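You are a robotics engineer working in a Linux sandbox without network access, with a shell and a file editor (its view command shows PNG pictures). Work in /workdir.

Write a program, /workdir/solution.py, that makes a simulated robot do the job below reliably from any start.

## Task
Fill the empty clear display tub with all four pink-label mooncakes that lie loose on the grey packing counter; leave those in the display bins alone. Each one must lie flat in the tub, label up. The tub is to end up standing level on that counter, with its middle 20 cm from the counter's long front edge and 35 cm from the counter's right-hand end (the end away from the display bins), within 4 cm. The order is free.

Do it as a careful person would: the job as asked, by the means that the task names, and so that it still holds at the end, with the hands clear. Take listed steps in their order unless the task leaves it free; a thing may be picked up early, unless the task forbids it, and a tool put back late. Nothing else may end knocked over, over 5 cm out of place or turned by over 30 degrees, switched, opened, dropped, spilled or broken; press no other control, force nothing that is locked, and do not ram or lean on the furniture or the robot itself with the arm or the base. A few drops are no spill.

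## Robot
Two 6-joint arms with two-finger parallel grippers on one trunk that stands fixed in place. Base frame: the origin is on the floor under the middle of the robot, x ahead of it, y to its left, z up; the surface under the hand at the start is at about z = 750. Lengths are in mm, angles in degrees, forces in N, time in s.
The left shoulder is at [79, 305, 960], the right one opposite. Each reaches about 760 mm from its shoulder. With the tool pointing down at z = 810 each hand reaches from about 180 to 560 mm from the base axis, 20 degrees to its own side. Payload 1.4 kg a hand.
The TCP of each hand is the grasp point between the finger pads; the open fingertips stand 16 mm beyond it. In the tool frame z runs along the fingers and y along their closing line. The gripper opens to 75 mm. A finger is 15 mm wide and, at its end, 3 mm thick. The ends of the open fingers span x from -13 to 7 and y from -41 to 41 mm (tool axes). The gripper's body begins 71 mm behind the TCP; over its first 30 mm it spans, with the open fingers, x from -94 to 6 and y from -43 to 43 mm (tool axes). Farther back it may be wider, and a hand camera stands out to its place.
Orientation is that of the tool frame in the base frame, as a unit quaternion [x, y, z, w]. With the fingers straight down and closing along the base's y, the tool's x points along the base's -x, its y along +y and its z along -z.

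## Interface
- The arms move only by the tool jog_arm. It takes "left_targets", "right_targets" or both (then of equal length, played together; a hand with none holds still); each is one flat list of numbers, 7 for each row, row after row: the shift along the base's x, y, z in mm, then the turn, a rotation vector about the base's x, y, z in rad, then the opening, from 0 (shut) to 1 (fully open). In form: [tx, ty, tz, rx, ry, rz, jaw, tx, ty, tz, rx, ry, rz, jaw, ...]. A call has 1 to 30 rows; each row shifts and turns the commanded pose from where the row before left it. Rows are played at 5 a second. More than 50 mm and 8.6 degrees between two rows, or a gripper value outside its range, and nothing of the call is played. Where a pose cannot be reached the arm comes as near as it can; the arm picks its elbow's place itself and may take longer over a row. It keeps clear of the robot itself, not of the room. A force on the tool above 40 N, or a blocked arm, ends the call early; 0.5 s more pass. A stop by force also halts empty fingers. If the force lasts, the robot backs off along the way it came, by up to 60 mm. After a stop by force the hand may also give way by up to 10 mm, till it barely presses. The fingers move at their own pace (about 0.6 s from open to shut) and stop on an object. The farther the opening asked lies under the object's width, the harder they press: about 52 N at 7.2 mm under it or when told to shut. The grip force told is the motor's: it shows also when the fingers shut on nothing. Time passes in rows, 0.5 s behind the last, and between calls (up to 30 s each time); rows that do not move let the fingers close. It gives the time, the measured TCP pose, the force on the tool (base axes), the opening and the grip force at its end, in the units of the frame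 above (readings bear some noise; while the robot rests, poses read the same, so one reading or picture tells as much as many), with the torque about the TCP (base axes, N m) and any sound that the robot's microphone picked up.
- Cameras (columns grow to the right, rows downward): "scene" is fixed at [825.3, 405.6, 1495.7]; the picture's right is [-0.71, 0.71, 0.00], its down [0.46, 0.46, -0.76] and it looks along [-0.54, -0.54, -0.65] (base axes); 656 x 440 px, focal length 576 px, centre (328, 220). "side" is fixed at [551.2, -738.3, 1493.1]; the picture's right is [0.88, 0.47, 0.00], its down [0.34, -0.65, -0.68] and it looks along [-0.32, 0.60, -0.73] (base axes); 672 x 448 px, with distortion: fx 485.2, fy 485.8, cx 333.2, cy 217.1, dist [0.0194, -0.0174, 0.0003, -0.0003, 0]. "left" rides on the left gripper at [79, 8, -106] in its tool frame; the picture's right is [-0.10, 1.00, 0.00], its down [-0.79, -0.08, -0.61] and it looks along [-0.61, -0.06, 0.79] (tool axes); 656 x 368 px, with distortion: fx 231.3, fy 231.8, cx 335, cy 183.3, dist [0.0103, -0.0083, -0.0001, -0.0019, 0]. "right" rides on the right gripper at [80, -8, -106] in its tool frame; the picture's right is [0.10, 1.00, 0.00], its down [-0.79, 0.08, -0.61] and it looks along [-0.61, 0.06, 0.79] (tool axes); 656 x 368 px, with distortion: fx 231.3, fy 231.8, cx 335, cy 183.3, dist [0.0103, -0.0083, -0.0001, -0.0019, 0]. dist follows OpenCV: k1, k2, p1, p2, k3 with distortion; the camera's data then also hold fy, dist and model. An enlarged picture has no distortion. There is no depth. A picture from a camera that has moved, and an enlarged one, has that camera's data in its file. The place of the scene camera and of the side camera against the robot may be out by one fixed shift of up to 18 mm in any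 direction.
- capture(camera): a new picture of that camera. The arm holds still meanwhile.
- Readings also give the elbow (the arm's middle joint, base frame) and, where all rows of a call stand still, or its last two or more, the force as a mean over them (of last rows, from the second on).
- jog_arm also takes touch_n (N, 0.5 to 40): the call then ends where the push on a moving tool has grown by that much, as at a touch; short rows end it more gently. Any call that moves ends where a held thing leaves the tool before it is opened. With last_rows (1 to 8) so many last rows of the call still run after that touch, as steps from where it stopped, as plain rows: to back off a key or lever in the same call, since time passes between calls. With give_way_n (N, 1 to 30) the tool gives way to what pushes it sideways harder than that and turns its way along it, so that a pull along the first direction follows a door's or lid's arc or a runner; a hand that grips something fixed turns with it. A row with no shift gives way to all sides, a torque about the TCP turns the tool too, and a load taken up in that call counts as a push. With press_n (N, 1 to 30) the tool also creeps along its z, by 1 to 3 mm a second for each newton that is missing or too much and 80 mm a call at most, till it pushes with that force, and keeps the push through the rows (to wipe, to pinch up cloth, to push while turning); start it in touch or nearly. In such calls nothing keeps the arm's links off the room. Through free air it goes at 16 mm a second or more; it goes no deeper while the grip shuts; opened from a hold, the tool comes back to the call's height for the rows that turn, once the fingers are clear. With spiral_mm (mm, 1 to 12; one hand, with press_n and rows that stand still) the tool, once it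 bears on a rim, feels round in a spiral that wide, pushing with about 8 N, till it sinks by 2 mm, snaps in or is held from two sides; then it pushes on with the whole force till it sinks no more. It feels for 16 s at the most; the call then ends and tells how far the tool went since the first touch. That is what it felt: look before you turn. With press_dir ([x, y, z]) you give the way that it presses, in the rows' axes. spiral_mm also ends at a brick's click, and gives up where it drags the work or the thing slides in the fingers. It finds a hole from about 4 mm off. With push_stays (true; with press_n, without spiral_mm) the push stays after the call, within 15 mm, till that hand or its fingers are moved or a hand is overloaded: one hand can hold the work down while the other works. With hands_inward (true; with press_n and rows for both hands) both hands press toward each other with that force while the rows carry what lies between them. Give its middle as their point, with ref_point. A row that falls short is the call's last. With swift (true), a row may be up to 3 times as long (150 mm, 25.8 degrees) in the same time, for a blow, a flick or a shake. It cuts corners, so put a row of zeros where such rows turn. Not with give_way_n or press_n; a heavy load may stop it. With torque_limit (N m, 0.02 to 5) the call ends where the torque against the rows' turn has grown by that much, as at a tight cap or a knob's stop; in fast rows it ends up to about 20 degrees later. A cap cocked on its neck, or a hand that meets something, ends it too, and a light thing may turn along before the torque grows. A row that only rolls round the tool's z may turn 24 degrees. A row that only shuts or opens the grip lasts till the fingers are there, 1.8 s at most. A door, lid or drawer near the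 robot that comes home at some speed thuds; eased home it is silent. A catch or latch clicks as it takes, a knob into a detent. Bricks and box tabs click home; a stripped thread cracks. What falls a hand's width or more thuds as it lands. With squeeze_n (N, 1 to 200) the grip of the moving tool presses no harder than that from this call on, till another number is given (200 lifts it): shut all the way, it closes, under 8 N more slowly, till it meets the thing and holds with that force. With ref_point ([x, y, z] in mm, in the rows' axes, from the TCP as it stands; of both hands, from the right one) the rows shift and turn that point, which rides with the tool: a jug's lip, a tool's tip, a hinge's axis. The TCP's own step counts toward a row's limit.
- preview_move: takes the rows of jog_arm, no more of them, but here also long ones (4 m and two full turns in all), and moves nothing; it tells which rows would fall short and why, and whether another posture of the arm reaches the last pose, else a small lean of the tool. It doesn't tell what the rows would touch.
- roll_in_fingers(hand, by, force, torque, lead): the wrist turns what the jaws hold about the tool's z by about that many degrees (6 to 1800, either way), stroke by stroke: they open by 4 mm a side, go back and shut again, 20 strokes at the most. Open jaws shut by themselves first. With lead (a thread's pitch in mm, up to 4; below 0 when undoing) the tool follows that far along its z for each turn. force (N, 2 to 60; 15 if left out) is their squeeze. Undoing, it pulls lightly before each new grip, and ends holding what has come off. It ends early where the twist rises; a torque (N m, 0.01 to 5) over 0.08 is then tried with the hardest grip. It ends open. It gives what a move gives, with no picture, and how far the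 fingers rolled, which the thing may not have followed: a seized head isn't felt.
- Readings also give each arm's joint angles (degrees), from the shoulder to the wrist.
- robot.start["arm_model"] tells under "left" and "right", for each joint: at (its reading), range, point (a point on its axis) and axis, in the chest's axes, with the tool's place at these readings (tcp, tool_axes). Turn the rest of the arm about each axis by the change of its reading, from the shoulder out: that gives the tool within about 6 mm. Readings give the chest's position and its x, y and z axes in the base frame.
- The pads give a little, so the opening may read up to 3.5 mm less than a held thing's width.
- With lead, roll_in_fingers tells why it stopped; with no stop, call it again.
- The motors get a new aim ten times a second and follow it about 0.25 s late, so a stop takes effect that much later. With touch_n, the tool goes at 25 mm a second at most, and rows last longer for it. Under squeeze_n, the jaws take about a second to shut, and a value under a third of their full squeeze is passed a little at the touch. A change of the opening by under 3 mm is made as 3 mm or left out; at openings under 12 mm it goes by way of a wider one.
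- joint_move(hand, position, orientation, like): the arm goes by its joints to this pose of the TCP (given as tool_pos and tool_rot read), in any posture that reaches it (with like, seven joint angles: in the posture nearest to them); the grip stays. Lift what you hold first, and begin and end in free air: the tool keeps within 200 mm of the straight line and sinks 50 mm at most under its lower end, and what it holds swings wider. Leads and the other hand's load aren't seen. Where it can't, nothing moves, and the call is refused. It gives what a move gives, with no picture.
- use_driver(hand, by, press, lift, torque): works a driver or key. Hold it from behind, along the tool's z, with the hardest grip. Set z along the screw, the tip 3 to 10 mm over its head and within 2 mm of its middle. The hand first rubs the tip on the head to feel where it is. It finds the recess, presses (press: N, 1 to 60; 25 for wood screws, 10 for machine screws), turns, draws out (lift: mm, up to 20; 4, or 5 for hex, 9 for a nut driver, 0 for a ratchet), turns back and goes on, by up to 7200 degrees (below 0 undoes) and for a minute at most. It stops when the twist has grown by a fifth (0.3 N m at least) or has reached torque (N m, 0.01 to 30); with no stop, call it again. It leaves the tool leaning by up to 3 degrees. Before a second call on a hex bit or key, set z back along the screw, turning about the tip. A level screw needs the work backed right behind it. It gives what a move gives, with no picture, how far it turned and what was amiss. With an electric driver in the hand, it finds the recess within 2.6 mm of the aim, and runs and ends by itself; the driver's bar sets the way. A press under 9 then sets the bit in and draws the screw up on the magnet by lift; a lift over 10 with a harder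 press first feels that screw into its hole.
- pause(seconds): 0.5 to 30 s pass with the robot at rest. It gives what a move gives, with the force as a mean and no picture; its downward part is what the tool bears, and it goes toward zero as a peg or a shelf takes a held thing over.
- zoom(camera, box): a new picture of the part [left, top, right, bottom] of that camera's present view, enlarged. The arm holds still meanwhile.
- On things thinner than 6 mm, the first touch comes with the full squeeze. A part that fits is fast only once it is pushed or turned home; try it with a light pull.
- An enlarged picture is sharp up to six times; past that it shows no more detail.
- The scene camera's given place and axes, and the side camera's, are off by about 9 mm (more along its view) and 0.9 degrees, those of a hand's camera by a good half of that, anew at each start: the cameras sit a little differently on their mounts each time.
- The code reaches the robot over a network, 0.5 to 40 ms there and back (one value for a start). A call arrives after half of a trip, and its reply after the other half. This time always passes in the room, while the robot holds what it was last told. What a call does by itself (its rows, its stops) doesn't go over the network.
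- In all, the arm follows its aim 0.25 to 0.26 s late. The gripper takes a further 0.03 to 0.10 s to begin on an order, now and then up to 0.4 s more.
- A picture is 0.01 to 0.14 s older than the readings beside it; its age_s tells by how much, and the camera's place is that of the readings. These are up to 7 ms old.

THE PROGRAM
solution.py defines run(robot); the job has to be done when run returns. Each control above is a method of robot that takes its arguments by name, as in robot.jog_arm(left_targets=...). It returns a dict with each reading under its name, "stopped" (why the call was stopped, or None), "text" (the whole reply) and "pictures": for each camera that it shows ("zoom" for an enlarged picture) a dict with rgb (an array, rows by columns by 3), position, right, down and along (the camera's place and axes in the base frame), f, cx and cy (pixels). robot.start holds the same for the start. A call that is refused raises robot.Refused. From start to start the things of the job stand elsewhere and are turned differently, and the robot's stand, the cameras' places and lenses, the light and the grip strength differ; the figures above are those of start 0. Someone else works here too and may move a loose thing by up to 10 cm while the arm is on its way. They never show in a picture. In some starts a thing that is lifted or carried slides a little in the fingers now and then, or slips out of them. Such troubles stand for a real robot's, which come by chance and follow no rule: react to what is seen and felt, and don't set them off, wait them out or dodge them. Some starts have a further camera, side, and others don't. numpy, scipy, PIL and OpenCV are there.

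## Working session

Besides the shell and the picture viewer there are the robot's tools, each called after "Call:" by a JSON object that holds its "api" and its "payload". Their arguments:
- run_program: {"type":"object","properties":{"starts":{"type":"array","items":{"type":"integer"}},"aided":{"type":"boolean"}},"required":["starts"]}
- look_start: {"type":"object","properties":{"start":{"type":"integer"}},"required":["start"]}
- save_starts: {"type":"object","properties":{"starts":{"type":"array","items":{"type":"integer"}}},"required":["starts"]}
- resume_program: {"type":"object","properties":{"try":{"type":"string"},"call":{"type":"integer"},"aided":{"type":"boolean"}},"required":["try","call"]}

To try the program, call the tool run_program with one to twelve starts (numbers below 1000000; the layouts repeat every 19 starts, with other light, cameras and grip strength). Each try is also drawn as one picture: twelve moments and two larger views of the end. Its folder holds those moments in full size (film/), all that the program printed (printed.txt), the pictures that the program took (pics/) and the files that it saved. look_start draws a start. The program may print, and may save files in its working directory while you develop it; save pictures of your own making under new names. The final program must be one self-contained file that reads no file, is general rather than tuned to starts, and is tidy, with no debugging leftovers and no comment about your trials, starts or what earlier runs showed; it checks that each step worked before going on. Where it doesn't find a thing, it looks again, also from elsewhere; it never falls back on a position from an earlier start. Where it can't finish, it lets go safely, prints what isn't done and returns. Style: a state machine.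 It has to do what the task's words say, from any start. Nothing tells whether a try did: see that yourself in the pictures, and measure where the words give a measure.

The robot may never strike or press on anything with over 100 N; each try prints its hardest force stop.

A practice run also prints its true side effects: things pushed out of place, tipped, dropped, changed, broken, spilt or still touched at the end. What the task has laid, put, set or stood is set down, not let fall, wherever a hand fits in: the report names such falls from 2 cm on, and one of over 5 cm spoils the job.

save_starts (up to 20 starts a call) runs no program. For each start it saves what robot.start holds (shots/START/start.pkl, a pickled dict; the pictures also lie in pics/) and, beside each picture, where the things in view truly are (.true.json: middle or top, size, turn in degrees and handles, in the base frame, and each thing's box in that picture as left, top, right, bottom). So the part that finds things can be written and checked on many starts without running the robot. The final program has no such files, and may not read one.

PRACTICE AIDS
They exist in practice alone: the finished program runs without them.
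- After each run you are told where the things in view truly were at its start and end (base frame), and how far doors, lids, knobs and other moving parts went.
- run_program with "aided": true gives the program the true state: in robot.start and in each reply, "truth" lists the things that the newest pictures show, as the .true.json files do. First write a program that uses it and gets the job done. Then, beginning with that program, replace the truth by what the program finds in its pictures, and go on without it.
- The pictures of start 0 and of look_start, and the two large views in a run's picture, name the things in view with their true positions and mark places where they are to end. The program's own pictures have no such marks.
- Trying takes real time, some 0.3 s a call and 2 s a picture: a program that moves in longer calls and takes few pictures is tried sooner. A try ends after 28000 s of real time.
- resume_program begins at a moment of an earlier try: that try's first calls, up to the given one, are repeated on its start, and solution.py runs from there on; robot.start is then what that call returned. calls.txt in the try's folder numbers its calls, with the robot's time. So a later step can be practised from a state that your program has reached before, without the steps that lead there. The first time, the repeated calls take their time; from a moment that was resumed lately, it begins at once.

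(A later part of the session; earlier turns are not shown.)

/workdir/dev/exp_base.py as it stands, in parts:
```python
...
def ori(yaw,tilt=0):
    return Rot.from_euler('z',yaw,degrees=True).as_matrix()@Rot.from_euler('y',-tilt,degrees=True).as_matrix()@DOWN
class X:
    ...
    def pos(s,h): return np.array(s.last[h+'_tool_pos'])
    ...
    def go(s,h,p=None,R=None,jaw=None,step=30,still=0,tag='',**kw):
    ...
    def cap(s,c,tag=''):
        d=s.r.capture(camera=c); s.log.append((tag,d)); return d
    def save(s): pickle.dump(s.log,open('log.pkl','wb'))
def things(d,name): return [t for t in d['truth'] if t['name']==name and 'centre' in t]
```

Call:
{"api": "run_program", "payload": {"starts": [0], "aided": true}}

```text
start 0: the program ran to its end; ended at 16 s after 23 calls; force stops 0; side effects: none; picture: runs/003_start0/film.png
truly, at the start (base frame, mm): mooncake middle [368.0, 69.0, 762.0], turned -13.0 degrees; clear display tub top [393.0, -226.0, 754.0], turned 11.0 degrees; mooncake middle [410.0, -21.0, 762.0], turned 0.0 degrees; mooncake middle [278.0, -479.0, 762.0], turned -26.0 degrees; mooncake middle [492.0, 98.0, 762.0], turned 156.0 degrees; clear display tub middle [393.0, -226.0, 787.0], turned 11.0 degrees; packing counter top [580.0, 85.0, 750.0], turned -90.0 degrees; shop scale tare button middle [527.0, 415.0, 814.0], slid to -0.0 (shut 0.0, open 2.0); shop scale middle [670.0, 475.0, 960.0], turned -90.0 degrees; red-label pastry middle [670.0, -221.0, 762.0], turned -90.0 degrees
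truly, at the end (base frame, mm): mooncake middle [368.0, 69.0, 762.0], turned -13.0 degrees; clear display tub top [393.0, -226.0, 754.0], turned 11.0 degrees; mooncake middle [410.0, -21.0, 762.0], turned 0.0 degrees; mooncake middle [278.0, -479.0, 762.0], turned -26.0 degrees; mooncake middle [492.0, 98.0, 762.0], turned 156.0 degrees; clear display tub middle [393.0, -226.0, 787.0], turned 11.0 degrees; packing counter top [580.0, 85.0, 750.0], turned -90.0 degrees; shop scale tare button middle [527.0, 415.0, 814.0], slid to -0.0 (shut 0.0, open 2.0); box lid middle [680.0, -470.0, 792.0], turned -86.0 degrees; crushed cake pack middle [650.0, -630.0, 757.0], turned -50.0 degrees; gift box middle [680.0, -470.0, 771.0], turned -86.0 degrees; shop scale middle [670.0, 475.0, 960.0], turned -90.0 degrees
truly, parts that move: shop scale tare button slides from 0 (shut) to 2 (open) mm: -0 at the start, -0 to -0 on the way, -0 at the end
 q [-37.4, 17.9, 0.0, 113.6, 48.0, 90.3, -11.4]
 right t 6.8 cmd [ 278. -479.  815.] err [ 2.  -1.3  4.5] rerr [-0.5 -0.3  0.1] F [-0.7, 0.8, 2.2] w 75.0 0.1 stop None q [-37.4, 21.9, 0.0, 116.9, 40.6, 90.3, -11.5]
2.20 times; it has an f, cx and cy of its own
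5.61 times; it has an f, cx and cy of its own
 right t 7.6 cmd [ 280. -479.  815.] err [-0.5 -0.7  2.6] rerr [-0.3  0.1  0.1] F [-1.8, 0.2, 0.7] w 75.0 0.0 stop None q [-37.4, 22.3, 0.0, 116.9, 40.6, 90.3, -11.5]
 right t 8.4 cmd [ 282. -479.  815.] err [-2.5 -0.3  1.4] rerr [-0.2  0.2 -0. ] F [-2.5, 2.4, 0.8] w 75.0 0.0 stop None q [-37.3, 22.6, 0.0, 116.8, 40.6, 90.3, -11.3]
 right t 9.1 cmd [ 284. -479.  815.] err [-2.   0.1  1.6] rerr [-0.2  0.2 -0. ] F [-4.9, 2.8, 1.3] w 75.0 0.0 stop None q [-37.1, 22.9, 0.0, 116.4, 40.7, 90.3, -11.1]
 right t 9.8 cmd [ 282. -479.  815.] err [-0.3 -0.8  1.7] rerr [-0.3  0.1 -0. ] F [-0.9, 0.7, -0.3] w 75.0 0.0 stop None q [-37.2, 22.8, 0.0, 116.4, 40.6, 90.3, -11.1]
 right t 10.6 cmd [ 280. -479.  815.] err [ 0.8 -0.8  1.3] rerr [-0.3  0.2 -0.1] F [2.6, -1.3, -0.3] w 75.0 0.0 stop None q [-37.3, 22.8, 0.0, 116.6, 40.6, 90.3, -11.2]
 right t 11.3 cmd [ 278. -479.  815.] err [1.1 0.2 0.1] rerr [-0.   0.4 -0.2] F [2.1, -0.4, -0.2] w 75.0 0.0 stop None q [-37.3, 22.8, 0.0, 116.9, 40.5, 90.3, -11.2]
 right t 12.0 cmd [ 276. -479.  815.] err [-0.3  1.5 -1.6] rerr [ 0.2  0.7 -0.2] F [3.1, -1.5, -1.0] w 75.0 0.1 stop None q [-37.5, 22.8, 0.0, 117.6, 40.3, 90.3, -11.3]
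 right t 12.8 cmd [ 274. -479.  815.] err [-0.1  1.8 -1.3] rerr [ 0.2  0.7 -0.2] F [2.8, -1.4, -0.5] w 75.0 0.0 stop None q [-37.7, 22.5, 0.0, 117.9, 40.2, 90.3, -11.5]
 right t 13.5 cmd [ 272. -479.  815.] err [-0.1  1.8 -2.1] rerr [ 0.   0.7 -0.2] F [2.7, -1.3, -1.5] w 75.0 0.1 stop None q [-37.9, 22.4, 0.0, 118.4, 39.9, 90.3, -11.6]
 right t 14.2 cmd [ 274. -479.  815.] err [-2.2  1.9 -2.1] rerr [ 0.3  0.6 -0.2] F [0.4, 0.0, -1.7] w 75.0 0.0 stop None q [-37.9, 22.4, 0.0, 118.3, 40.0, 90.3, -11.6]
 right t 14.9 cmd [ 276. -479.  815.] err [-3.   2.1 -1.8] rerr [ 0.2  0.8 -0.1] F [-1.4, 0.6, -1.6] w 75.0 0.1 stop None q [-37.7, 22.4, 0.0, 118.2, 40.0, 90.3, -11.6]
 right t 15.7 cmd [ 278. -479.  815.] err [-2.4  0.3 -0.5] rerr [-0.   0.4 -0.1] F [-4.2, 2.9, -0.6] w 75.0 0.2 stop None q [-37.7, 22.4, 0.0, 117.7, 40.1, 90.3, -11.6]
right hand would fall short: row 1 (row 1: the arm can't take that pose from this posture; short by 168.0 mm and 0.0 degrees; no clear posture reaches the last pose from here)
```

```bash
cd /workdir; ls -R runs/003_start0; cat runs/003_start0/printed.txt | cut -c1-600 | head -50; cat runs/003_start0/calls.txt | cut -c1-200 | head; ls
```

```text
runs/003_start0:
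calls.txt
film
film.png
log.pkl
pics
printed.txt
solution.py

runs/003_start0/film:
00_0s.png
01_0s.png
02_6s.png
03_6s.png
04_6s.png
05_6s.png
06_11s.png
07_11s.png
08_11s.png
09_11s.png
10_16s.png
11_16s.png

runs/003_start0/pics:
000_left.json
000_left.png
000_right.json
000_right.png
000_scene.json
000_scene.png
000_side.json
000_side.png
004_right.json
004_right.png
007_right.json
007_right.png
009_right.json
009_right.png
010_zoom.json
010_zoom.png
011_zoom.json
011_zoom.png
<class 'list'> [{'name': 'mooncake', 'centre': [368.0, 69.0, 762.0], 'size': [84.0, 61.0, 25.0], 'yaw': -13.0, 'tilt': 0, 'foot_top_z': [750.0, 775.0]}, {'name': 'clear display tub', 'top': [393.0, -226.0, 754.0], 'size': [300.0, 254.0], 'yaw': 11.0}, {'name': 'mooncake', 'centre': [410.0, -21.0, 762.0], 'size': [84.0, 61.0, 25.0], 'yaw': 0.0, 'tilt': 0, 'foot_top_z': [750.0, 775.0]}, {'name': 'mooncake', 'centre': [278.0, -479.0, 762.0], 'size': [84.0, 61.0, 25.0], 'yaw': -26.0, 'tilt': 0, 'foot_top_z': [750.0, 775.0]}, {'name': 'mooncake', 'centre': [492.0, 98.0, 762.0], 'size': [84.0, 61.0,
 right t 2.2 cmd [ 278. -479.  900.] err [-2.1  2.1  1.3] rerr [-0.2  0.2  0.2] F [-3.6, 3.5, -0.7] w 75.0 0.1 stop None q [-37.4, 13.5, 0.0, 107.6, 59.0, 90.2, -11.6]
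clock: 2.2
left_tool_pos: [310.8, 373.9, 981.0]
left_tool_rot: [-0.003, 1.0, 0.005, -0.001]
left_contact_force: [0.9, -0.5, 0.2]
left_moment: [0.0, -0.01, 0.03]
left_width: 75.0
left_gripper_force: 0.1
left_joint angles: [-13.8, 6.9, 0.0, 97.1, 76.0, 90.6, -13.4]
left_elbow: [110.0, 311.9, 1221.8]
right_tool_pos: [275.9, -476.9, 901.3]
right_tool_rot: [0.223, 0.975, -0.002, -0.001]
right_contact_force: [-3.6, 3.5, -0.7]
right_moment: [-0.01, 0.07, -0.08]
right_width: 75.0
right_gripper_force: 0.1
right_joint angles: [-37.4, 13.5, 0.0, 107.6, 59.0, 90.2, -11.6]
right_elbow: [125.2, -350.0, 1217.1]
right joints allow a turn about the tool's z of: [130.0, -110.0]
chest position: [0.0, 0.1, 959.9]
chest axes: [[1.0, 0.0, 0.0], [0.0, 1.0, 0.0], [0.0, 0.0, 1.0]]
dict_keys(['stopped', 'text', 'clock', 'left_tool_pos', 'left_tool_rot', 'left_contact_force', 'left_moment', 'left_width', 'left_gripper_force', 'left_joint angles', 'left_elbow', 'right_tool_pos', 'right_tool_rot', 'right_contact_force', 'right_moment', 'right_width', 'right_gripper_force', 'right_joint angles', 'right_elbow', "right joints allow a turn about the tool's z of", 'chest position', 'chest axes', 'truth', 'pictures']) dict_keys([])
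 right t 3.5 cmd [ 278. -479.  900.] err [-2.1  2.   1.4] rerr [-0.2  0.2  0.2] F [-2.9, 2.7, -1.2] w 75.0 0.1 stop None q [-37.4, 13.5, 0.0, 107.6, 59.0, 90.2, -11.6]
 right t 4.8 cmd [ 278. -479.  900.] err [-2.   1.9  1.4] rerr [-0.2  0.2  0.2] F [-1.9, 2.0, -0.2] w 75.0 0.1 stop None q [-37.4, 13.5, 0.0, 107.6, 59.0, 90.2, -11.6]
taken dict_keys(['stopped', 'text', 'taken', 'truth', 'pictures'])
 right t 5.9 cmd [ 278. -479.  850.] err [ 1.  -0.8  3.1] rerr [-0.5 -0.2  0.1] F [-2.3, 1.6, 0.5] w 75.0 0.1 stop None q [-37.4, 17.9, 0.0, 113.6, 48.0, 90.3, -11.4]
 right t 6.8 cmd [ 278. -479.  815.] err [ 2.  -1.3  4.5] rerr [-0.5 -0.3  0.1] F [-0.7, 0.8, 2.2] w 75.0 0.1 stop None q [-37.4, 21.9, 0.0, 116.9, 40.6, 90.3, -11.5]
2.20 times; it has an f, cx and cy of its own
5.61 times; it has an f, cx and cy of its own
 right t 7.6 cmd [ 280. -479.  815.] err [-0.5 -0.7  2.6] rerr [-0.3  0.1  0.1] F [-1.8, 0.2, 0.7] w 75.0 0.0 stop None q [-37.4, 22.3, 0.0, 116.9, 40.6, 90.3, -11.5]
 right t 8.4 cmd [ 282. -479.  815.] err [-2.5 -0.3  1.4] rerr [-0.2  0.2 -0. ] F [-2.5, 2.4, 0.8] w 75.0 0.0 stop None q [-37.3, 22.6, 0.0, 116.8, 40.6, 90.3, -11.3]
 right t 9.1 cmd [ 284. -479.  815.] err [-2.   0.1  1.6] rerr [-0.2  0.2 -0. ] F [-4.9, 2.8, 1.3] w 75.0 0.0 stop None q [-37.1, 22.9, 0.0, 116.4, 40.7, 90.3, -11.1]
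 right t 9.8 cmd [ 282. -479.  815.] err [-0.3 -0.8  1.7] rerr [-0.3  0.1 -0. ] F [-0.9, 0.7, -0.3] w 75.0 0.0 stop None q [-37.2, 22.8, 0.0, 116.4, 40.6, 90.3, -11.1]
 right t 10.6 cmd [ 280. -479.  815.] err [ 0.8 -0.8  1.3] rerr [-0.3  0.2 -0.1] F [2.6, -1.3, -0.3] w 75.0 0.0 stop None q [-37.3, 22.8, 0.0, 116.6, 40.6, 90.3, -11.2]
 right t 11.3 cmd [ 278. -479.  815.] err [1.1 0.2 0.1] rerr [-0.   0.4 -0.2] F [2.1, -0.4, -0.2] w 75.0 0.0 stop None q [-37.3, 22.8, 0.0, 116.9, 40.5, 90.3, -11.2]
 right t 12.0 cmd [ 276. -479.  815.] err [-0.3  1.5 -1.6] rerr [ 0.2  0.7 -0.2] F [3.1, -1.5, -1.0] w 75.0 0.1 stop None q [-37.5, 22.8, 0.0, 117.6, 40.3, 90.3, -11.3]
 right t 12.8 cmd [ 274. -479.  815.] err [-0.1  1.8 -1.3] rerr [ 0.2  0.7 -0.2] F [2.8, -1.4, -0.5] w 75.0 0.0 stop None q [-37.7, 22.5, 0.0, 117.9, 40.2, 90.3, -11.5]
 right t 13.5 cmd [ 272. -479.  815.] err [-0.1  1.8 -2.1] rerr [ 0.   0.7 -0.2] F [2.7, -1.3, -1.5] w 75.0 0.1 stop None q [-37.9, 22.4, 0.0, 118.4, 39.9, 90.3, -11.6]
 right t 14.2 cmd [ 274. -479.  815.] err [-2.2  1.9 -2.1] rerr [ 0.3  0.6 -0.2] F [0.4, 0.0, -1.7] w 75.0 0.0 stop None q [-37.9, 22.4, 0.0, 118.3, 40.0, 90.3, -11.6]
 right t 14.9 cmd [ 276. -479.  815.] err [-3.   2.1 -1.8] rerr [ 0.2  0.8 -0.1] F [-1.4, 0.6, -1.6] w 75.0 0.1 stop None q [-37.7, 22.4, 0.0, 118.2, 40.0, 90.3, -11.6]
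 right t 15.7 cmd [ 278. -479.  815.] err [-2.4  0.3 -0.5] rerr [-0.   0.4 -0.1] F [-4.2, 2.9, -0.6] w 75.0 0.2 stop None q [-37.7, 22.4, 0.0, 117.7, 40.1, 90.3, -11.6]
right hand would fall short: row 1 (row 1: the arm can't take that pose from this posture; short by 168.0 mm and 0.0 degrees; no clear posture reaches the last pose from here)
1 2.2 s jog_arm
2 3.5 s jog_arm
3 4.8 s jog_arm
4 4.8 s capture
5 5.9 s jog_arm
6 5.9 s capture
7 6.8 s jog_arm
8 6.9 s capture
9 6.9 s zoom
10 6.9 s zoom
dev
mont.py
pics
runs
shots
solution.py
start0
summ.py
tmp
```

```bash
cd /workdir; cat > tile.py <<'E'
import sys,cv2,numpy as np
# tile.py out cols scale files...
out,cols,sc=sys.argv[1],int(sys.argv[2]),float(sys.argv[3])
ims=[cv2.imread(f) for f in sys.argv[4:]]
ims=[cv2.resize(i,None,fx=sc,fy=sc,interpolation=cv2.INTER_AREA if sc<1 else cv2.INTER_CUBIC) for i in ims]
H=max(i.shape[0] for i in ims);W=max(i.shape[1] for i in ims)
cs=[]
for i,f in zip(ims,sys.argv[4:]):
    c=np.zeros((H,W,3),np.uint8);c[:i.shape[0],:i.shape[1]]=i
    p=f.split('/');cv2.putText(c,(p[1][:14] if len(p)>2 else '')+' '+p[-1][:-4],(3,14),0,0.45,(0,255,0),1);cs.append(c)
while len(cs)%cols: cs.append(cs[0]*0)
cv2.imwrite(out,np.vstack([np.hstack(cs[i:i+cols]) for i in range(0,len(cs),cols)]))
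E
python3 tile.py tmp/a.png 2 1 runs/003_start0/pics/00[479]_right.png runs/003_start0/pics/01*zoom.png runs/003_start0/film/05*.png
```

```text
(no output)
```

View /workdir/tmp/a.png

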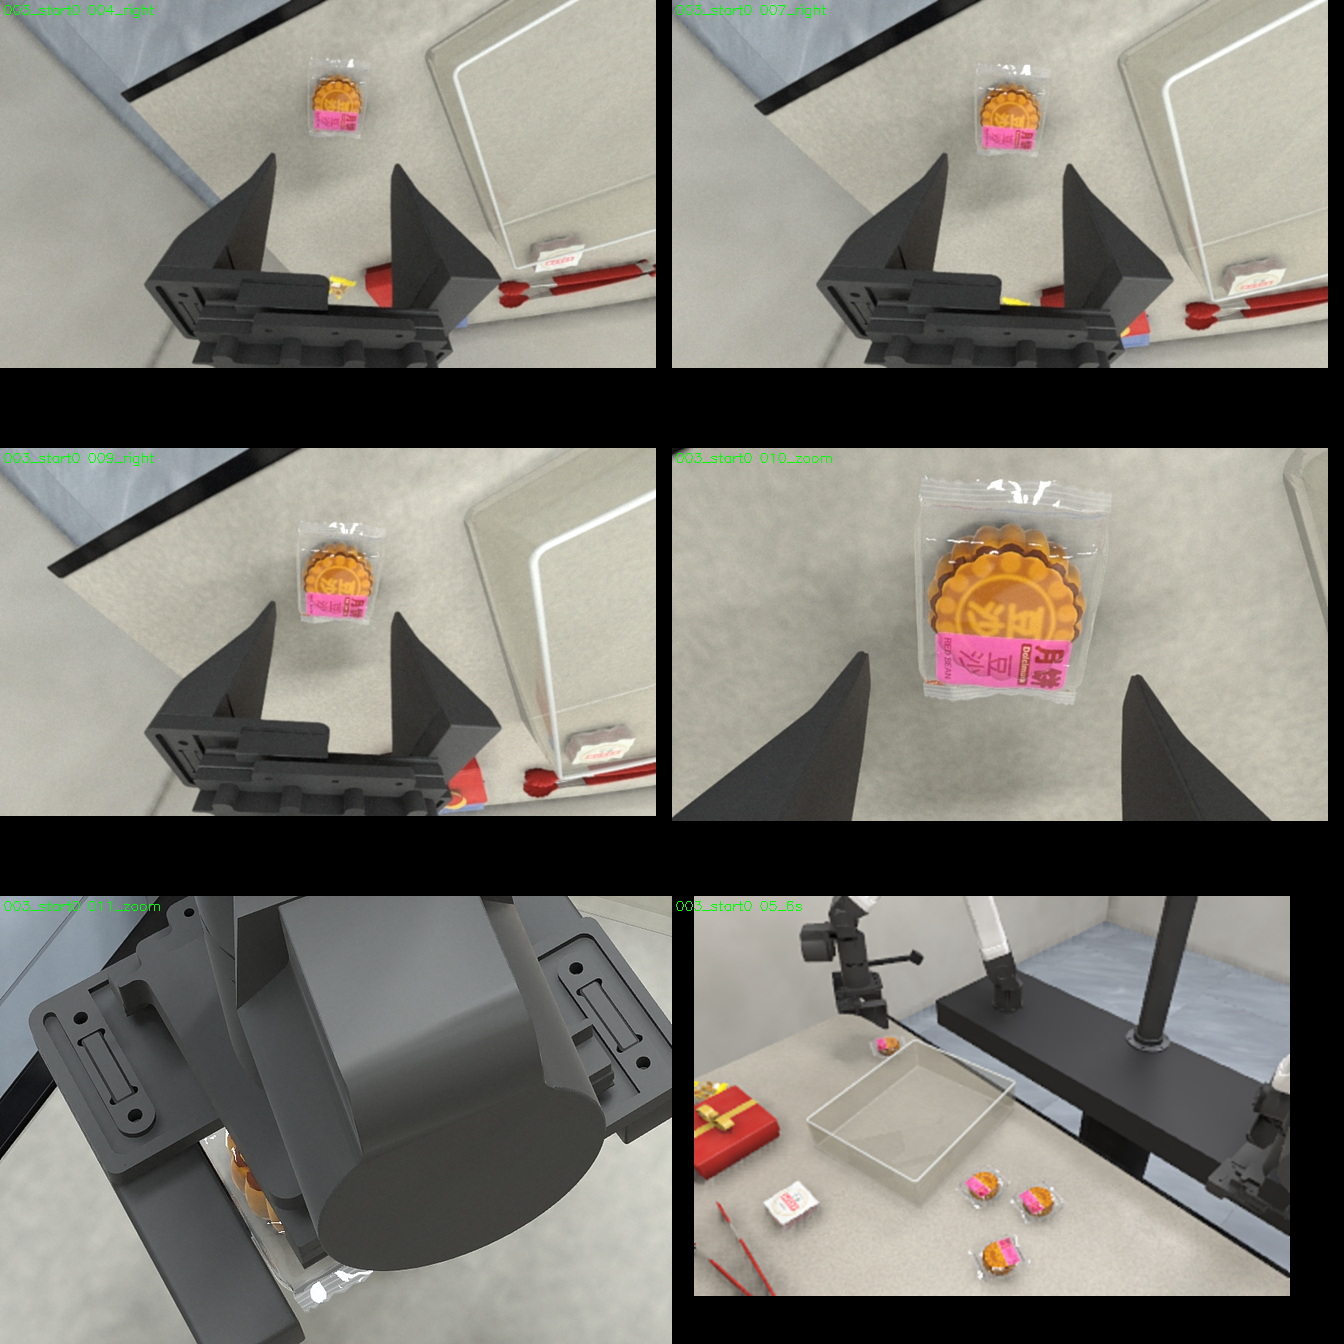

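```bash
cd /workdir; cat dev/exp_base.py > solution.py; cat >> solution.py <<'E'
def near(d,p):
    ts=things(d,'mooncake'); t=min(ts,key=lambda t:np.linalg.norm(np.array(t['centre'][:2])-p[:2])); return t
def run(robot):
    x=X(robot); h='right'
    c=np.array([278,-479,762.]); yaw=-26
    # touch the bare counter
    x.go(h,[380,-480,900],ori(0))
    x.go(h,[380,-480,790]); x.cap(h)
    d=x.go(h,[380,-480,750],step=5,touch_n=3,tag='touch'); print(d['text'])
    x.go(h,still=2,tag='still')
    x.cap(h)
    p0=x.pos(h)
    x.go(h,x.cp[h]+[0,0,50],tag='up50'); print(x.pos(h)-p0)
    x.cp[h]=x.pos(h)
    for off in (0,30,60,90):
        x.go(h,[c[0],c[1],840],ori(yaw+off),jaw=1)
        x.go(h,[c[0],c[1],800]); x.go(h,x.cp[h]-(x.pos(h)-x.cp[h]))
        tz=x.cp[h].copy(); tz[2]=770
        d=x.go(h,tz,step=5,touch_n=4,tag='down')
        if d['stopped']: x.cp[h]=x.pos(h)
        x.cap(h)
        d=x.go(h,jaw=0,squeeze_n=4,tag='shut %d'%off); 
        x.go(h,still=3)
        t=near(x.cap(h),c); print(t)
        x.go(h,x.cp[h]+[0,0,40],step=10,tag='lift'); t=near(x.cap(h),c); print(t)
        d=x.go(h,x.cp[h]-[0,0,40],step=10,tag='lower')
        x.go(h,jaw=1,tag='open')
        x.go(h,x.cp[h]+[0,0,60],tag='up'); t=near(x.cap(h),c); print(t)
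        c=np.array(t['centre']); yaw=t['yaw']
    x.save()
E
```

```text
(no output)
```

Call:
{"api": "run_program", "payload": {"starts": [0], "aided": true}}

```text
start 0: the program crashed; ended at 20 s after 21 calls; force stops 0; side effects: none; picture: runs/004_start0/film.png
truly, at the start (base frame, mm): mooncake middle [368.0, 69.0, 762.0], turned -13.0 degrees; clear display tub top [393.0, -226.0, 754.0], turned 11.0 degrees; mooncake middle [410.0, -21.0, 762.0], turned 0.0 degrees; mooncake middle [278.0, -479.0, 762.0], turned -26.0 degrees; mooncake middle [492.0, 98.0, 762.0], turned 156.0 degrees; clear display tub middle [393.0, -226.0, 787.0], turned 11.0 degrees; packing counter top [580.0, 85.0, 750.0], turned -90.0 degrees; shop scale tare button middle [527.0, 415.0, 814.0], slid to -0.0 (shut 0.0, open 2.0); shop scale middle [670.0, 475.0, 960.0], turned -90.0 degrees; red-label pastry middle [670.0, -221.0, 762.0], turned -90.0 degrees
truly, at the end (base frame, mm): mooncake middle [368.0, 69.0, 762.0], turned -13.0 degrees; clear display tub top [393.0, -226.0, 754.0], turned 11.0 degrees; mooncake middle [410.0, -21.0, 762.0], turned 0.0 degrees; mooncake middle [277.0, -479.0, 762.0]; mooncake middle [492.0, 98.0, 762.0], turned 156.0 degrees; clear display tub middle [393.0, -226.0, 787.0], turned 11.0 degrees; packing counter top [580.0, 85.0, 750.0], turned -90.0 degrees; shop scale tare button middle [527.0, 415.0, 814.0], slid to -0.0 (shut 0.0, open 2.0); box lid middle [680.0, -470.0, 792.0], turned -86.0 degrees; gift box middle [680.0, -470.0, 771.0], turned -86.0 degrees; crushed cake pack middle [650.0, -630.0, 757.0], turned -50.0 degrees; shop scale middle [670.0, 475.0, 960.0], turned -90.0 degrees
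truly, parts that move: shop scale tare button slides from 0 (shut) to 2 (open) mm: -0 at the start, -0 to -0 on the way, -0 at the end
0.5, -11.7]
 right t 9.9 cmd [ 278. -479.  800.] err [ 3.3 -2.5  8.6] rerr [-1.  -0.6  0.3] F [0.9, 0.4, 1.8] w 75.0 0.1 stop None q [-37.3, 23.2, 0.0, 117.8, 37.9, 90.5, -11.7]
 right t 10.6 cmd [ 274.7 -476.5  791.4] err [ 2.9 -2.5  8.2] rerr [-1.  -0.5  0.3] F [0.4, 1.4, 2.0] w 75.0 0.1 stop None q [-37.3, 23.8, 0.0, 119.6, 35.6, 90.5, -11.7]
down right t 12.1 cmd [ 274.7 -476.5  770. ] err [ 4.1 -2.9  8.2] rerr [-1.  -0.5  0.2] F [-0.1, -0.3, 2.3] w 75.0 0.1 stop None q [-37.3, 27.2, 0.0, 120.7, 31.1, 90.5, -11.6]
shut 0 right t 14.1 cmd [ 274.7 -476.5  770. ] err [ 3.9 -2.8  7.9] rerr [-0.9 -0.5  0.1] F [-1.0, 1.1, 1.1] w 55.0 2.7 stop None q [-37.3, 27.2, 0.0, 120.7, 31.1, 90.5, -11.5]
 right t 15.4 cmd [ 274.7 -476.5  770. ] err [ 3.8 -2.7  7.9] rerr [-0.9 -0.5  0.1] F [-0.3, 1.4, 1.7] w 55.0 2.4 stop None q [-37.3, 27.2, 0.0, 120.7, 31.1, 90.5, -11.5]
{'name': 'mooncake', 'centre': [278.0, -479.0, 762.0], 'corners': [[327.0, -471.0, 762.0], [254.0, -436.0, 764.0], [229.0, -486.0, 762.0], [301.0, -523.0, 762.0]], 'top_z': 774.0}
lift right t 16.8 cmd [ 274.7 -476.5  810. ] err [-0.6  1.2  0.5] rerr [-0.4  0.4 -0. ] F [-0.4, 0.6, -3.4] w 51.4 3.5 stop None q [-37.2, 22.3, 0.0, 119.0, 38.8, 90.5, -11.2]
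{'name': 'mooncake', 'centre': [273.0, -476.0, 793.0], 'corners': [[322.0, -468.0, 793.0], [250.0, -432.0, 792.0], [225.0, -482.0, 794.0], [296.0, -519.0, 792.0]], 'top_z': 805.0}
lower right t 18.1 cmd [ 274.7 -476.5  770. ] err [ 3.8 -2.8  8.3] rerr [-1.1 -0.6 -0. ] F [-1.4, 0.6, 2.6] w 51.5 3.0 stop None q [-37.4, 27.0, 0.0, 120.9, 31.0, 90.5, -11.4]
open right t 19.1 cmd [ 274.7 -476.5  770. ] err [ 3.5 -2.4  7.8] rerr [-0.8 -0.5 -0. ] F [0.2, -0.6, 1.3] w 75.0 0.1 stop None q [-37.3, 27.1, 0.0, 120.9, 31.0, 90.5, -11.3]
up right t 20.0 cmd [ 274.7 -476.5  830. ] err [0.9 0.4 1.8] rerr [-0.4  0.3 -0. ] F [-0.9, 1.5, -2.3] w 75.0 0.0 stop None q [-37.2, 19.7, 0.0, 116.8, 43.4, 90.5, -11.2]
{'name': 'mooncake', 'centre': [277.0, -479.0, 762.0], 'corners': [[327.0, -472.0, 765.0], [254.0, -435.0, 764.0], [229.0, -485.0, 764.0], [301.0, -523.0, 765.0]], 'top_z': 774.0}
Traceback (most recent call last):
  File "solution.py", line 63, in run
    c=np.array(t['centre']); yaw=t['yaw']
                                 ~^^^^^^^
KeyError: 'yaw'
```

```bash
cd /workdir; head -32 runs/004_start0/printed.txt | cut -c1-300;  python3 tile.py tmp/a.png 2 1 runs/004_start0/pics/0[0-9][1-9]_right.png runs/004_start0/pics/0[1-9]0_right.png
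```

```text
 right t 2.4 cmd [ 380. -480.  900.] err [-1.6  1.5  2.7] rerr [-0.3  0.2  0. ] F [-7.7, 3.6, -1.2] w 75.0 0.1 stop None q [-26.1, 31.0, 0.0, 82.7, 66.4, 90.3, -26.1]
 right t 3.7 cmd [ 380. -480.  790.] err [ 2.7 -1.3  5.2] rerr [-0.6 -0.6  0. ] F [0.8, -0.6, 2.8] w 75.0 0.1 stop None q [-26.2, 39.6, 0.0, 94.5, 45.1, 90.3, -26.2]
touch right t 5.5 cmd [ 380. -480.  750.] err [-0.3 -1.3 20.1] rerr [-0.2  0.  -0.1] F [2.5, -0.3, -1.6] w 75.0 0.0 stop stopped in row 6 (right hand): the force on the tool changed by as much as was asked; the commanded pose now lies on the row's line, as far along as the tool got q [-26.4, 42.6, 0
clock: 5.5
left_tool_pos: [310.8, 373.9, 981.0]
left_tool_rot: [-0.003, 1.0, 0.005, -0.001]
left_contact_force: [-0.5, 0.7, -0.6]
left_moment: [0.01, -0.01, -0.01]
left_width: 75.0
left_gripper_force: 0.1
left_joint angles: [-13.8, 6.9, 0.0, 97.1, 76.0, 90.6, -13.4]
left_elbow: [110.0, 311.9, 1221.8]
right_tool_pos: [379.7, -481.3, 770.1]
right_tool_rot: [0.001, 1.0, -0.002, 0.0]
right_contact_force: [2.5, -0.3, -1.6]
right_moment: [-0.01, 0.01, 0.01]
right_width: 75.0
right_gripper_force: 0.0
right_joint angles: [-26.4, 42.6, 0.0, 96.0, 41.2, 90.3, -26.3]
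right_elbow: [238.0, -388.1, 1154.0]
right joints allow a turn about the tool's z of: [150.0, -90.0]
chest position: [0.0, 0.1, 959.9]
chest axes: [[1.0, 0.0, 0.0], [0.0, 1.0, 0.0], [0.0, 0.0, 1.0]]
stopped in row 6 (right hand): the force on the tool changed by as much as was asked; the commanded pose now lies on the row's line, as far along as the tool got
still right t 6.7 cmd [ 380. -480.  750.] err [-0.1 -1.  20. ] rerr [-0.2  0.  -0.1] F [-0.2, -0.3, 0.0] w 75.0 0.1 stop None q [-26.3, 42.6, 0.0, 96.0, 41.2, 90.3, -26.3]
up50 right t 7.6 cmd [ 380. -480.  800.] err [-0.3 -0.5 18.1] rerr [-0.2  0.1 -0.1] F [-0.2, 1.0, -2.4] w 75.0 0.1 stop None q [-26.3, 37.3, 0.0, 92.7, 50.0, 90.3, -26.2]
[-0.2  0.5 48.1]
 right t 8.9 cmd [ 278. -479.  840.] err [ 2.6 -1.5  3.1] rerr [-0.4  0.3  0.5] F [3.8, -2.4, 0.1] w 75.0 0.1 stop None q [-37.2, 19.7, 0.0, 113.8, 46.5, 90.5, -11.7]
 right t 9.9 cmd [ 278. -479.  800.] err [ 3.3 -2.5  8.6] rerr [-1.  -0.6  0.3] F [0.9, 0.4, 1.8] w 75.0 0.1 stop None q [-37.3, 23.2, 0.0, 117.8, 37.9, 90.5, -11.7]
 right t 10.6 cmd [ 274.7 -476.5  791.4] err [ 2.9 -2.5  8.2] rerr [-1.  -0.5  0.3] F [0.4, 1.4, 2.0] w 75.0 0.1 stop None q [-37.3, 23.8, 0.0, 119.6, 35.6, 90.5, -11.7]
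down right t 12.1 cmd [ 274.7 -476.5  770. ] err [ 4.1 -2.9  8.2] rerr [-1.  -0.5  0.2] F [-0.1, -0.3, 2.3] w 75.0 0.1 stop None q [-37.3, 27.2, 0.0, 120.7, 31.1, 90.5, -11.6]
shut 0 right t 14.1 cmd [ 274.7 -476.5  770. ] err [ 3.9 -2.8  7.9] rerr [-0.9 -0.5  0.1] F [-1.0, 1.1, 1.1] w 55.0 2.7 stop None q [-37.3, 27.2, 0.0, 120.7, 31.1, 90.5, -11.5]
```

View /workdir/tmp/a.png

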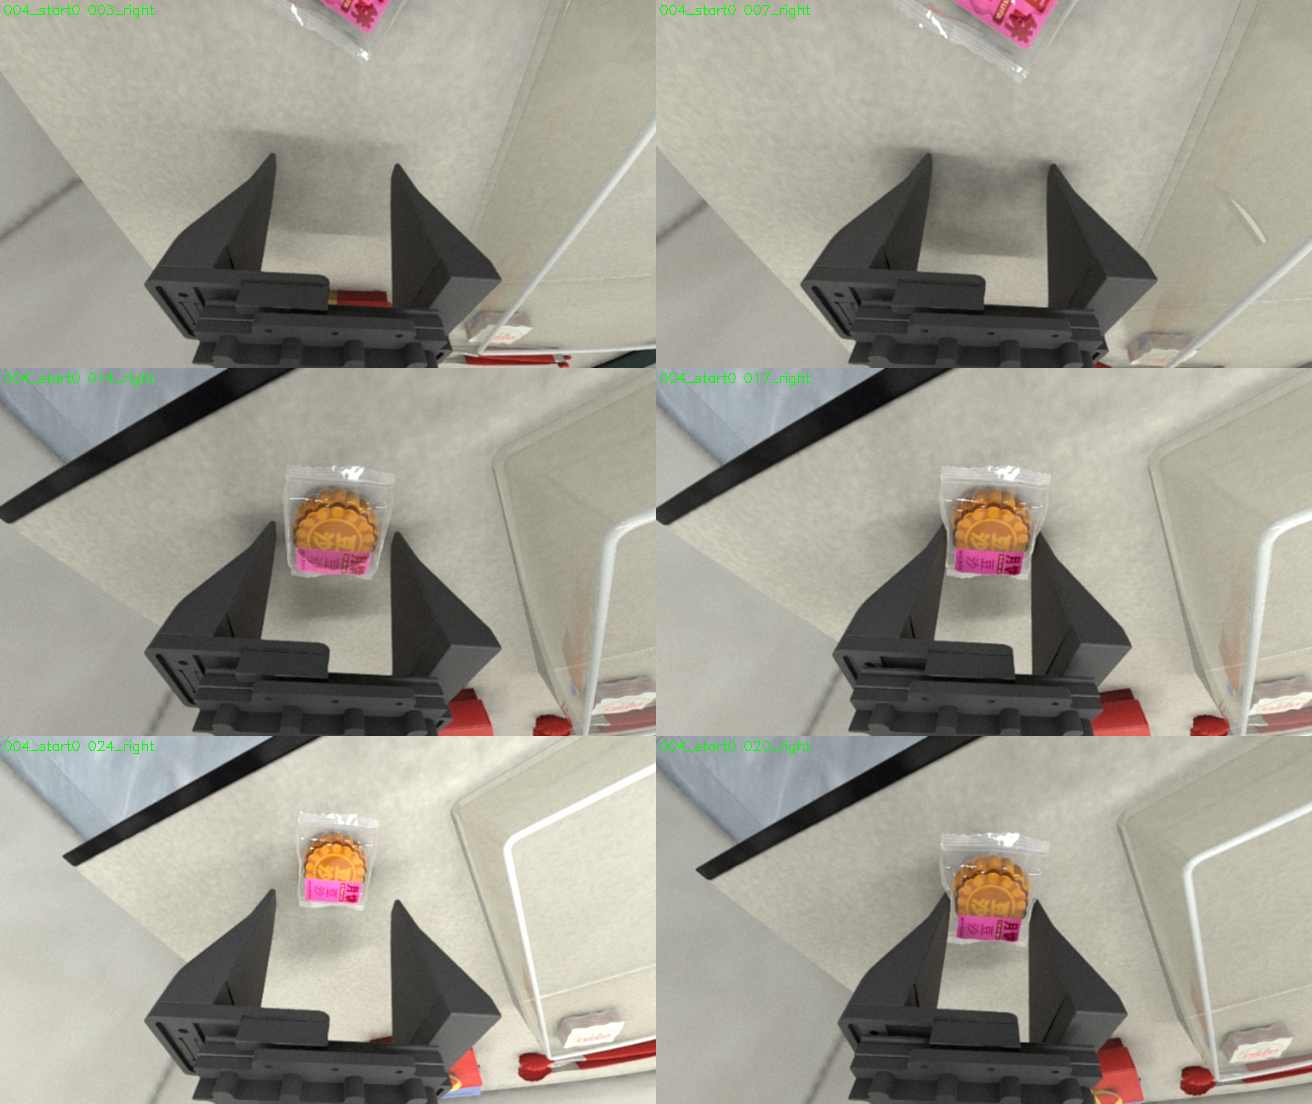

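```bash
cd /workdir; cat >> dev/exp_base.py <<'E'
def near(d,p):
    ts=things(d,'mooncake'); t=min(ts,key=lambda t:np.linalg.norm(np.array(t['centre'][:2])-p[:2])); t=dict(t)
    if 'yaw' not in t:
        k=np.array(t['corners']); e1=k[0]-k[1]+k[3]-k[2]; e2=k[0]-k[3]+k[1]-k[2]
        e=e1 if np.linalg.norm(e1)>np.linalg.norm(e2) else e2
        t['yaw']=float(np.degrees(np.arctan2(e[1],e[0])))
    t['yaw']=(t['yaw']+90)%180-90
    return t
E
cat dev/exp_base.py > solution.py; cat >> solution.py <<'E'
def run(robot):
    x=X(robot); h='right'
    c=np.array([278,-479,762.]); yaw=-26
    for off in (-20,-40,-60,-90):
        x.go(h,[c[0],c[1],860],ori(yaw+off),jaw=1)
        x.go(h,[c[0],c[1],810]); x.go(h,x.cp[h]-(x.pos(h)-x.cp[h]))
        tz=x.cp[h].copy(); tz[2]+=773-x.pos(h)[2]
        d=x.go(h,tz,step=5,tag='down')
        print(near(x.cap(h),c))
        d=x.go(h,jaw=0,squeeze_n=4,tag='shut %d'%off); 
        x.go(h,still=3)
        t=near(x.cap(h),c); print(t)
        x.go(h,x.cp[h]+[0,0,40],step=10,tag='lift'); t=near(x.cap(h),c); print(t)
        d=x.go(h,x.cp[h]-[0,0,40],step=10,tag='lower')
        x.go(h,jaw=1,tag='open')
        x.go(h,x.cp[h]+[0,0,60],tag='up'); t=near(x.cap(h),c); print(t)
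        c=np.array(t['centre']); yaw=t['yaw']
    x.save()
E
```

```text
(no output)
```

Call:
{"api": "run_program", "payload": {"starts": [0], "aided": true}}

```text
start 0: the program ran to its end; ended at 54 s after 56 calls; force stops 0; side effects: none; picture: runs/005_start0/film.png
truly, at the start (base frame, mm): mooncake middle [368.0, 69.0, 762.0], turned -13.0 degrees; clear display tub top [393.0, -226.0, 754.0], turned 11.0 degrees; mooncake middle [410.0, -21.0, 762.0], turned 0.0 degrees; mooncake middle [278.0, -479.0, 762.0], turned -26.0 degrees; mooncake middle [492.0, 98.0, 762.0], turned 156.0 degrees; clear display tub middle [393.0, -226.0, 787.0], turned 11.0 degrees; packing counter top [580.0, 85.0, 750.0], turned -90.0 degrees; shop scale tare button middle [527.0, 415.0, 814.0], slid to -0.0 (shut 0.0, open 2.0); shop scale middle [670.0, 475.0, 960.0], turned -90.0 degrees; red-label pastry middle [670.0, -221.0, 762.0], turned -90.0 degrees
truly, at the end (base frame, mm): mooncake middle [368.0, 69.0, 762.0], turned -13.0 degrees; clear display tub top [393.0, -226.0, 754.0], turned 11.0 degrees; mooncake middle [410.0, -21.0, 762.0], turned 0.0 degrees; mooncake middle [274.0, -478.0, 761.0]; mooncake middle [492.0, 98.0, 762.0], turned 156.0 degrees; clear display tub middle [393.0, -226.0, 787.0], turned 11.0 degrees; packing counter top [580.0, 85.0, 750.0], turned -90.0 degrees; shop scale tare button middle [527.0, 415.0, 814.0], slid to -0.0 (shut 0.0, open 2.0); box lid middle [680.0, -470.0, 792.0], turned -86.0 degrees; crushed cake pack middle [650.0, -630.0, 757.0], turned -50.0 degrees; gift box middle [680.0, -470.0, 771.0], turned -86.0 degrees; shop scale middle [670.0, 475.0, 960.0], turned -90.0 degrees
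truly, parts that move: shop scale tare button slides from 0 (shut) to 2 (open) mm: -0 at the start, -0 to -0 on the way, -0 at the end
.] err [ 1.8  0.  -1.1] rerr [0.1 0.4 0.6] F [1.8, -2.1, -0.6] w 74.9 0.0 stop None q [-48.2, 10.3, 0.0, 122.0, 48.0, 90.2, 78.7]
 right t 43.3 cmd [ 276. -480.  810.] err [ 1.4 -0.8  4.1] rerr [-0.4  0.1  0.6] F [0.0, 1.7, 2.2] w 74.9 0.0 stop None q [-48.4, 15.8, 0.0, 127.2, 36.8, 90.2, 78.5]
 right t 44.1 cmd [ 274.6 -479.2  805.9] err [ 1.6 -0.5  3.4] rerr [-0.3  0.   0.6] F [0.4, -0.3, 2.1] w 74.9 0.0 stop None q [-48.4, 16.3, 0.0, 127.9, 35.7, 90.2, 78.5]
down right t 46.2 cmd [ 274.6 -479.2  769.6] err [0.7 0.1 5.4] rerr [-0.3  0.   0.4] F [0.1, 0.2, 4.3] w 75.0 0.3 stop None q [-48.5, 21.8, 0.0, 130.6, 27.4, 90.1, 78.6]
{'name': 'mooncake', 'centre': [275.0, -480.0, 761.0], 'corners': [[320.0, -478.0, 759.0], [258.0, -433.0, 761.0], [228.0, -477.0, 756.0], [292.0, -526.0, 763.0]], 'top_z': 774.0, 'yaw': -36.724107172924796}
shut -90 right t 47.4 cmd [ 274.6 -479.2  769.6] err [0.5 0.6 4.7] rerr [-0.2 -0.1  0.2] F [0.3, 0.5, 2.3] w 66.2 2.4 stop None q [-48.6, 21.9, 0.0, 130.8, 27.1, 90.1, 78.7]
 right t 48.7 cmd [ 274.6 -479.2  769.6] err [0.4 0.6 4.6] rerr [-0.2 -0.1  0.2] F [0.3, 0.7, 3.0] w 66.2 2.7 stop None q [-48.6, 21.9, 0.0, 130.8, 27.1, 90.1, 78.7]
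{'name': 'mooncake', 'centre': [275.0, -480.0, 761.0], 'corners': [[320.0, -479.0, 759.0], [258.0, -434.0, 760.0], [229.0, -477.0, 757.0], [292.0, -525.0, 760.0]], 'top_z': 774.0, 'yaw': -36.649247467668594}
lift right t 50.5 cmd [ 274.6 -479.2  809.6] err [-1.6  2.8 -4. ] rerr [0.6 0.6 0.2] F [1.0, -0.9, -3.0] w 62.8 2.6 stop None q [-48.6, 16.7, 0.0, 128.5, 35.6, 90.1, 78.8]
{'name': 'mooncake', 'centre': [273.0, -478.0, 786.0], 'corners': [[317.0, -478.0, 782.0], [256.0, -432.0, 784.0], [226.0, -476.0, 786.0], [289.0, -522.0, 793.0]], 'top_z': 801.0, 'yaw': -36.57303097851933}
lower right t 51.9 cmd [ 274.6 -479.2  769.6] err [ 0.7 -1.2  6.2] rerr [-0.2 -0.1  0.2] F [-0.8, 0.7, 5.5] w 62.8 2.8 stop None q [-48.7, 21.8, 0.0, 130.5, 27.5, 90.1, 78.6]
open right t 53.2 cmd [ 274.6 -479.2  769.6] err [ 1.7 -1.8  7.1] rerr [-0.5 -0.3  0.2] F [0.1, 1.0, 1.4] w 74.6 0.1 stop None q [-48.7, 21.7, 0.0, 130.4, 27.4, 90.1, 78.6]
up right t 54.2 cmd [ 274.6 -479.2  829.6] err [-0.9  2.2 -2.1] rerr [ 0.2  0.4 -0. ] F [0.6, -0.5, -1.5] w 74.8 0.1 stop None q [-48.5, 13.3, 0.0, 126.7, 40.4, 90.1, 79.0]
{'name': 'mooncake', 'centre': [274.0, -478.0, 761.0], 'corners': [[319.0, -474.0, 759.0], [255.0, -432.0, 764.0], [227.0, -478.0, 759.0], [293.0, -524.0, 762.0]], 'top_z': 774.0, 'yaw': -34.094977954765554}
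```

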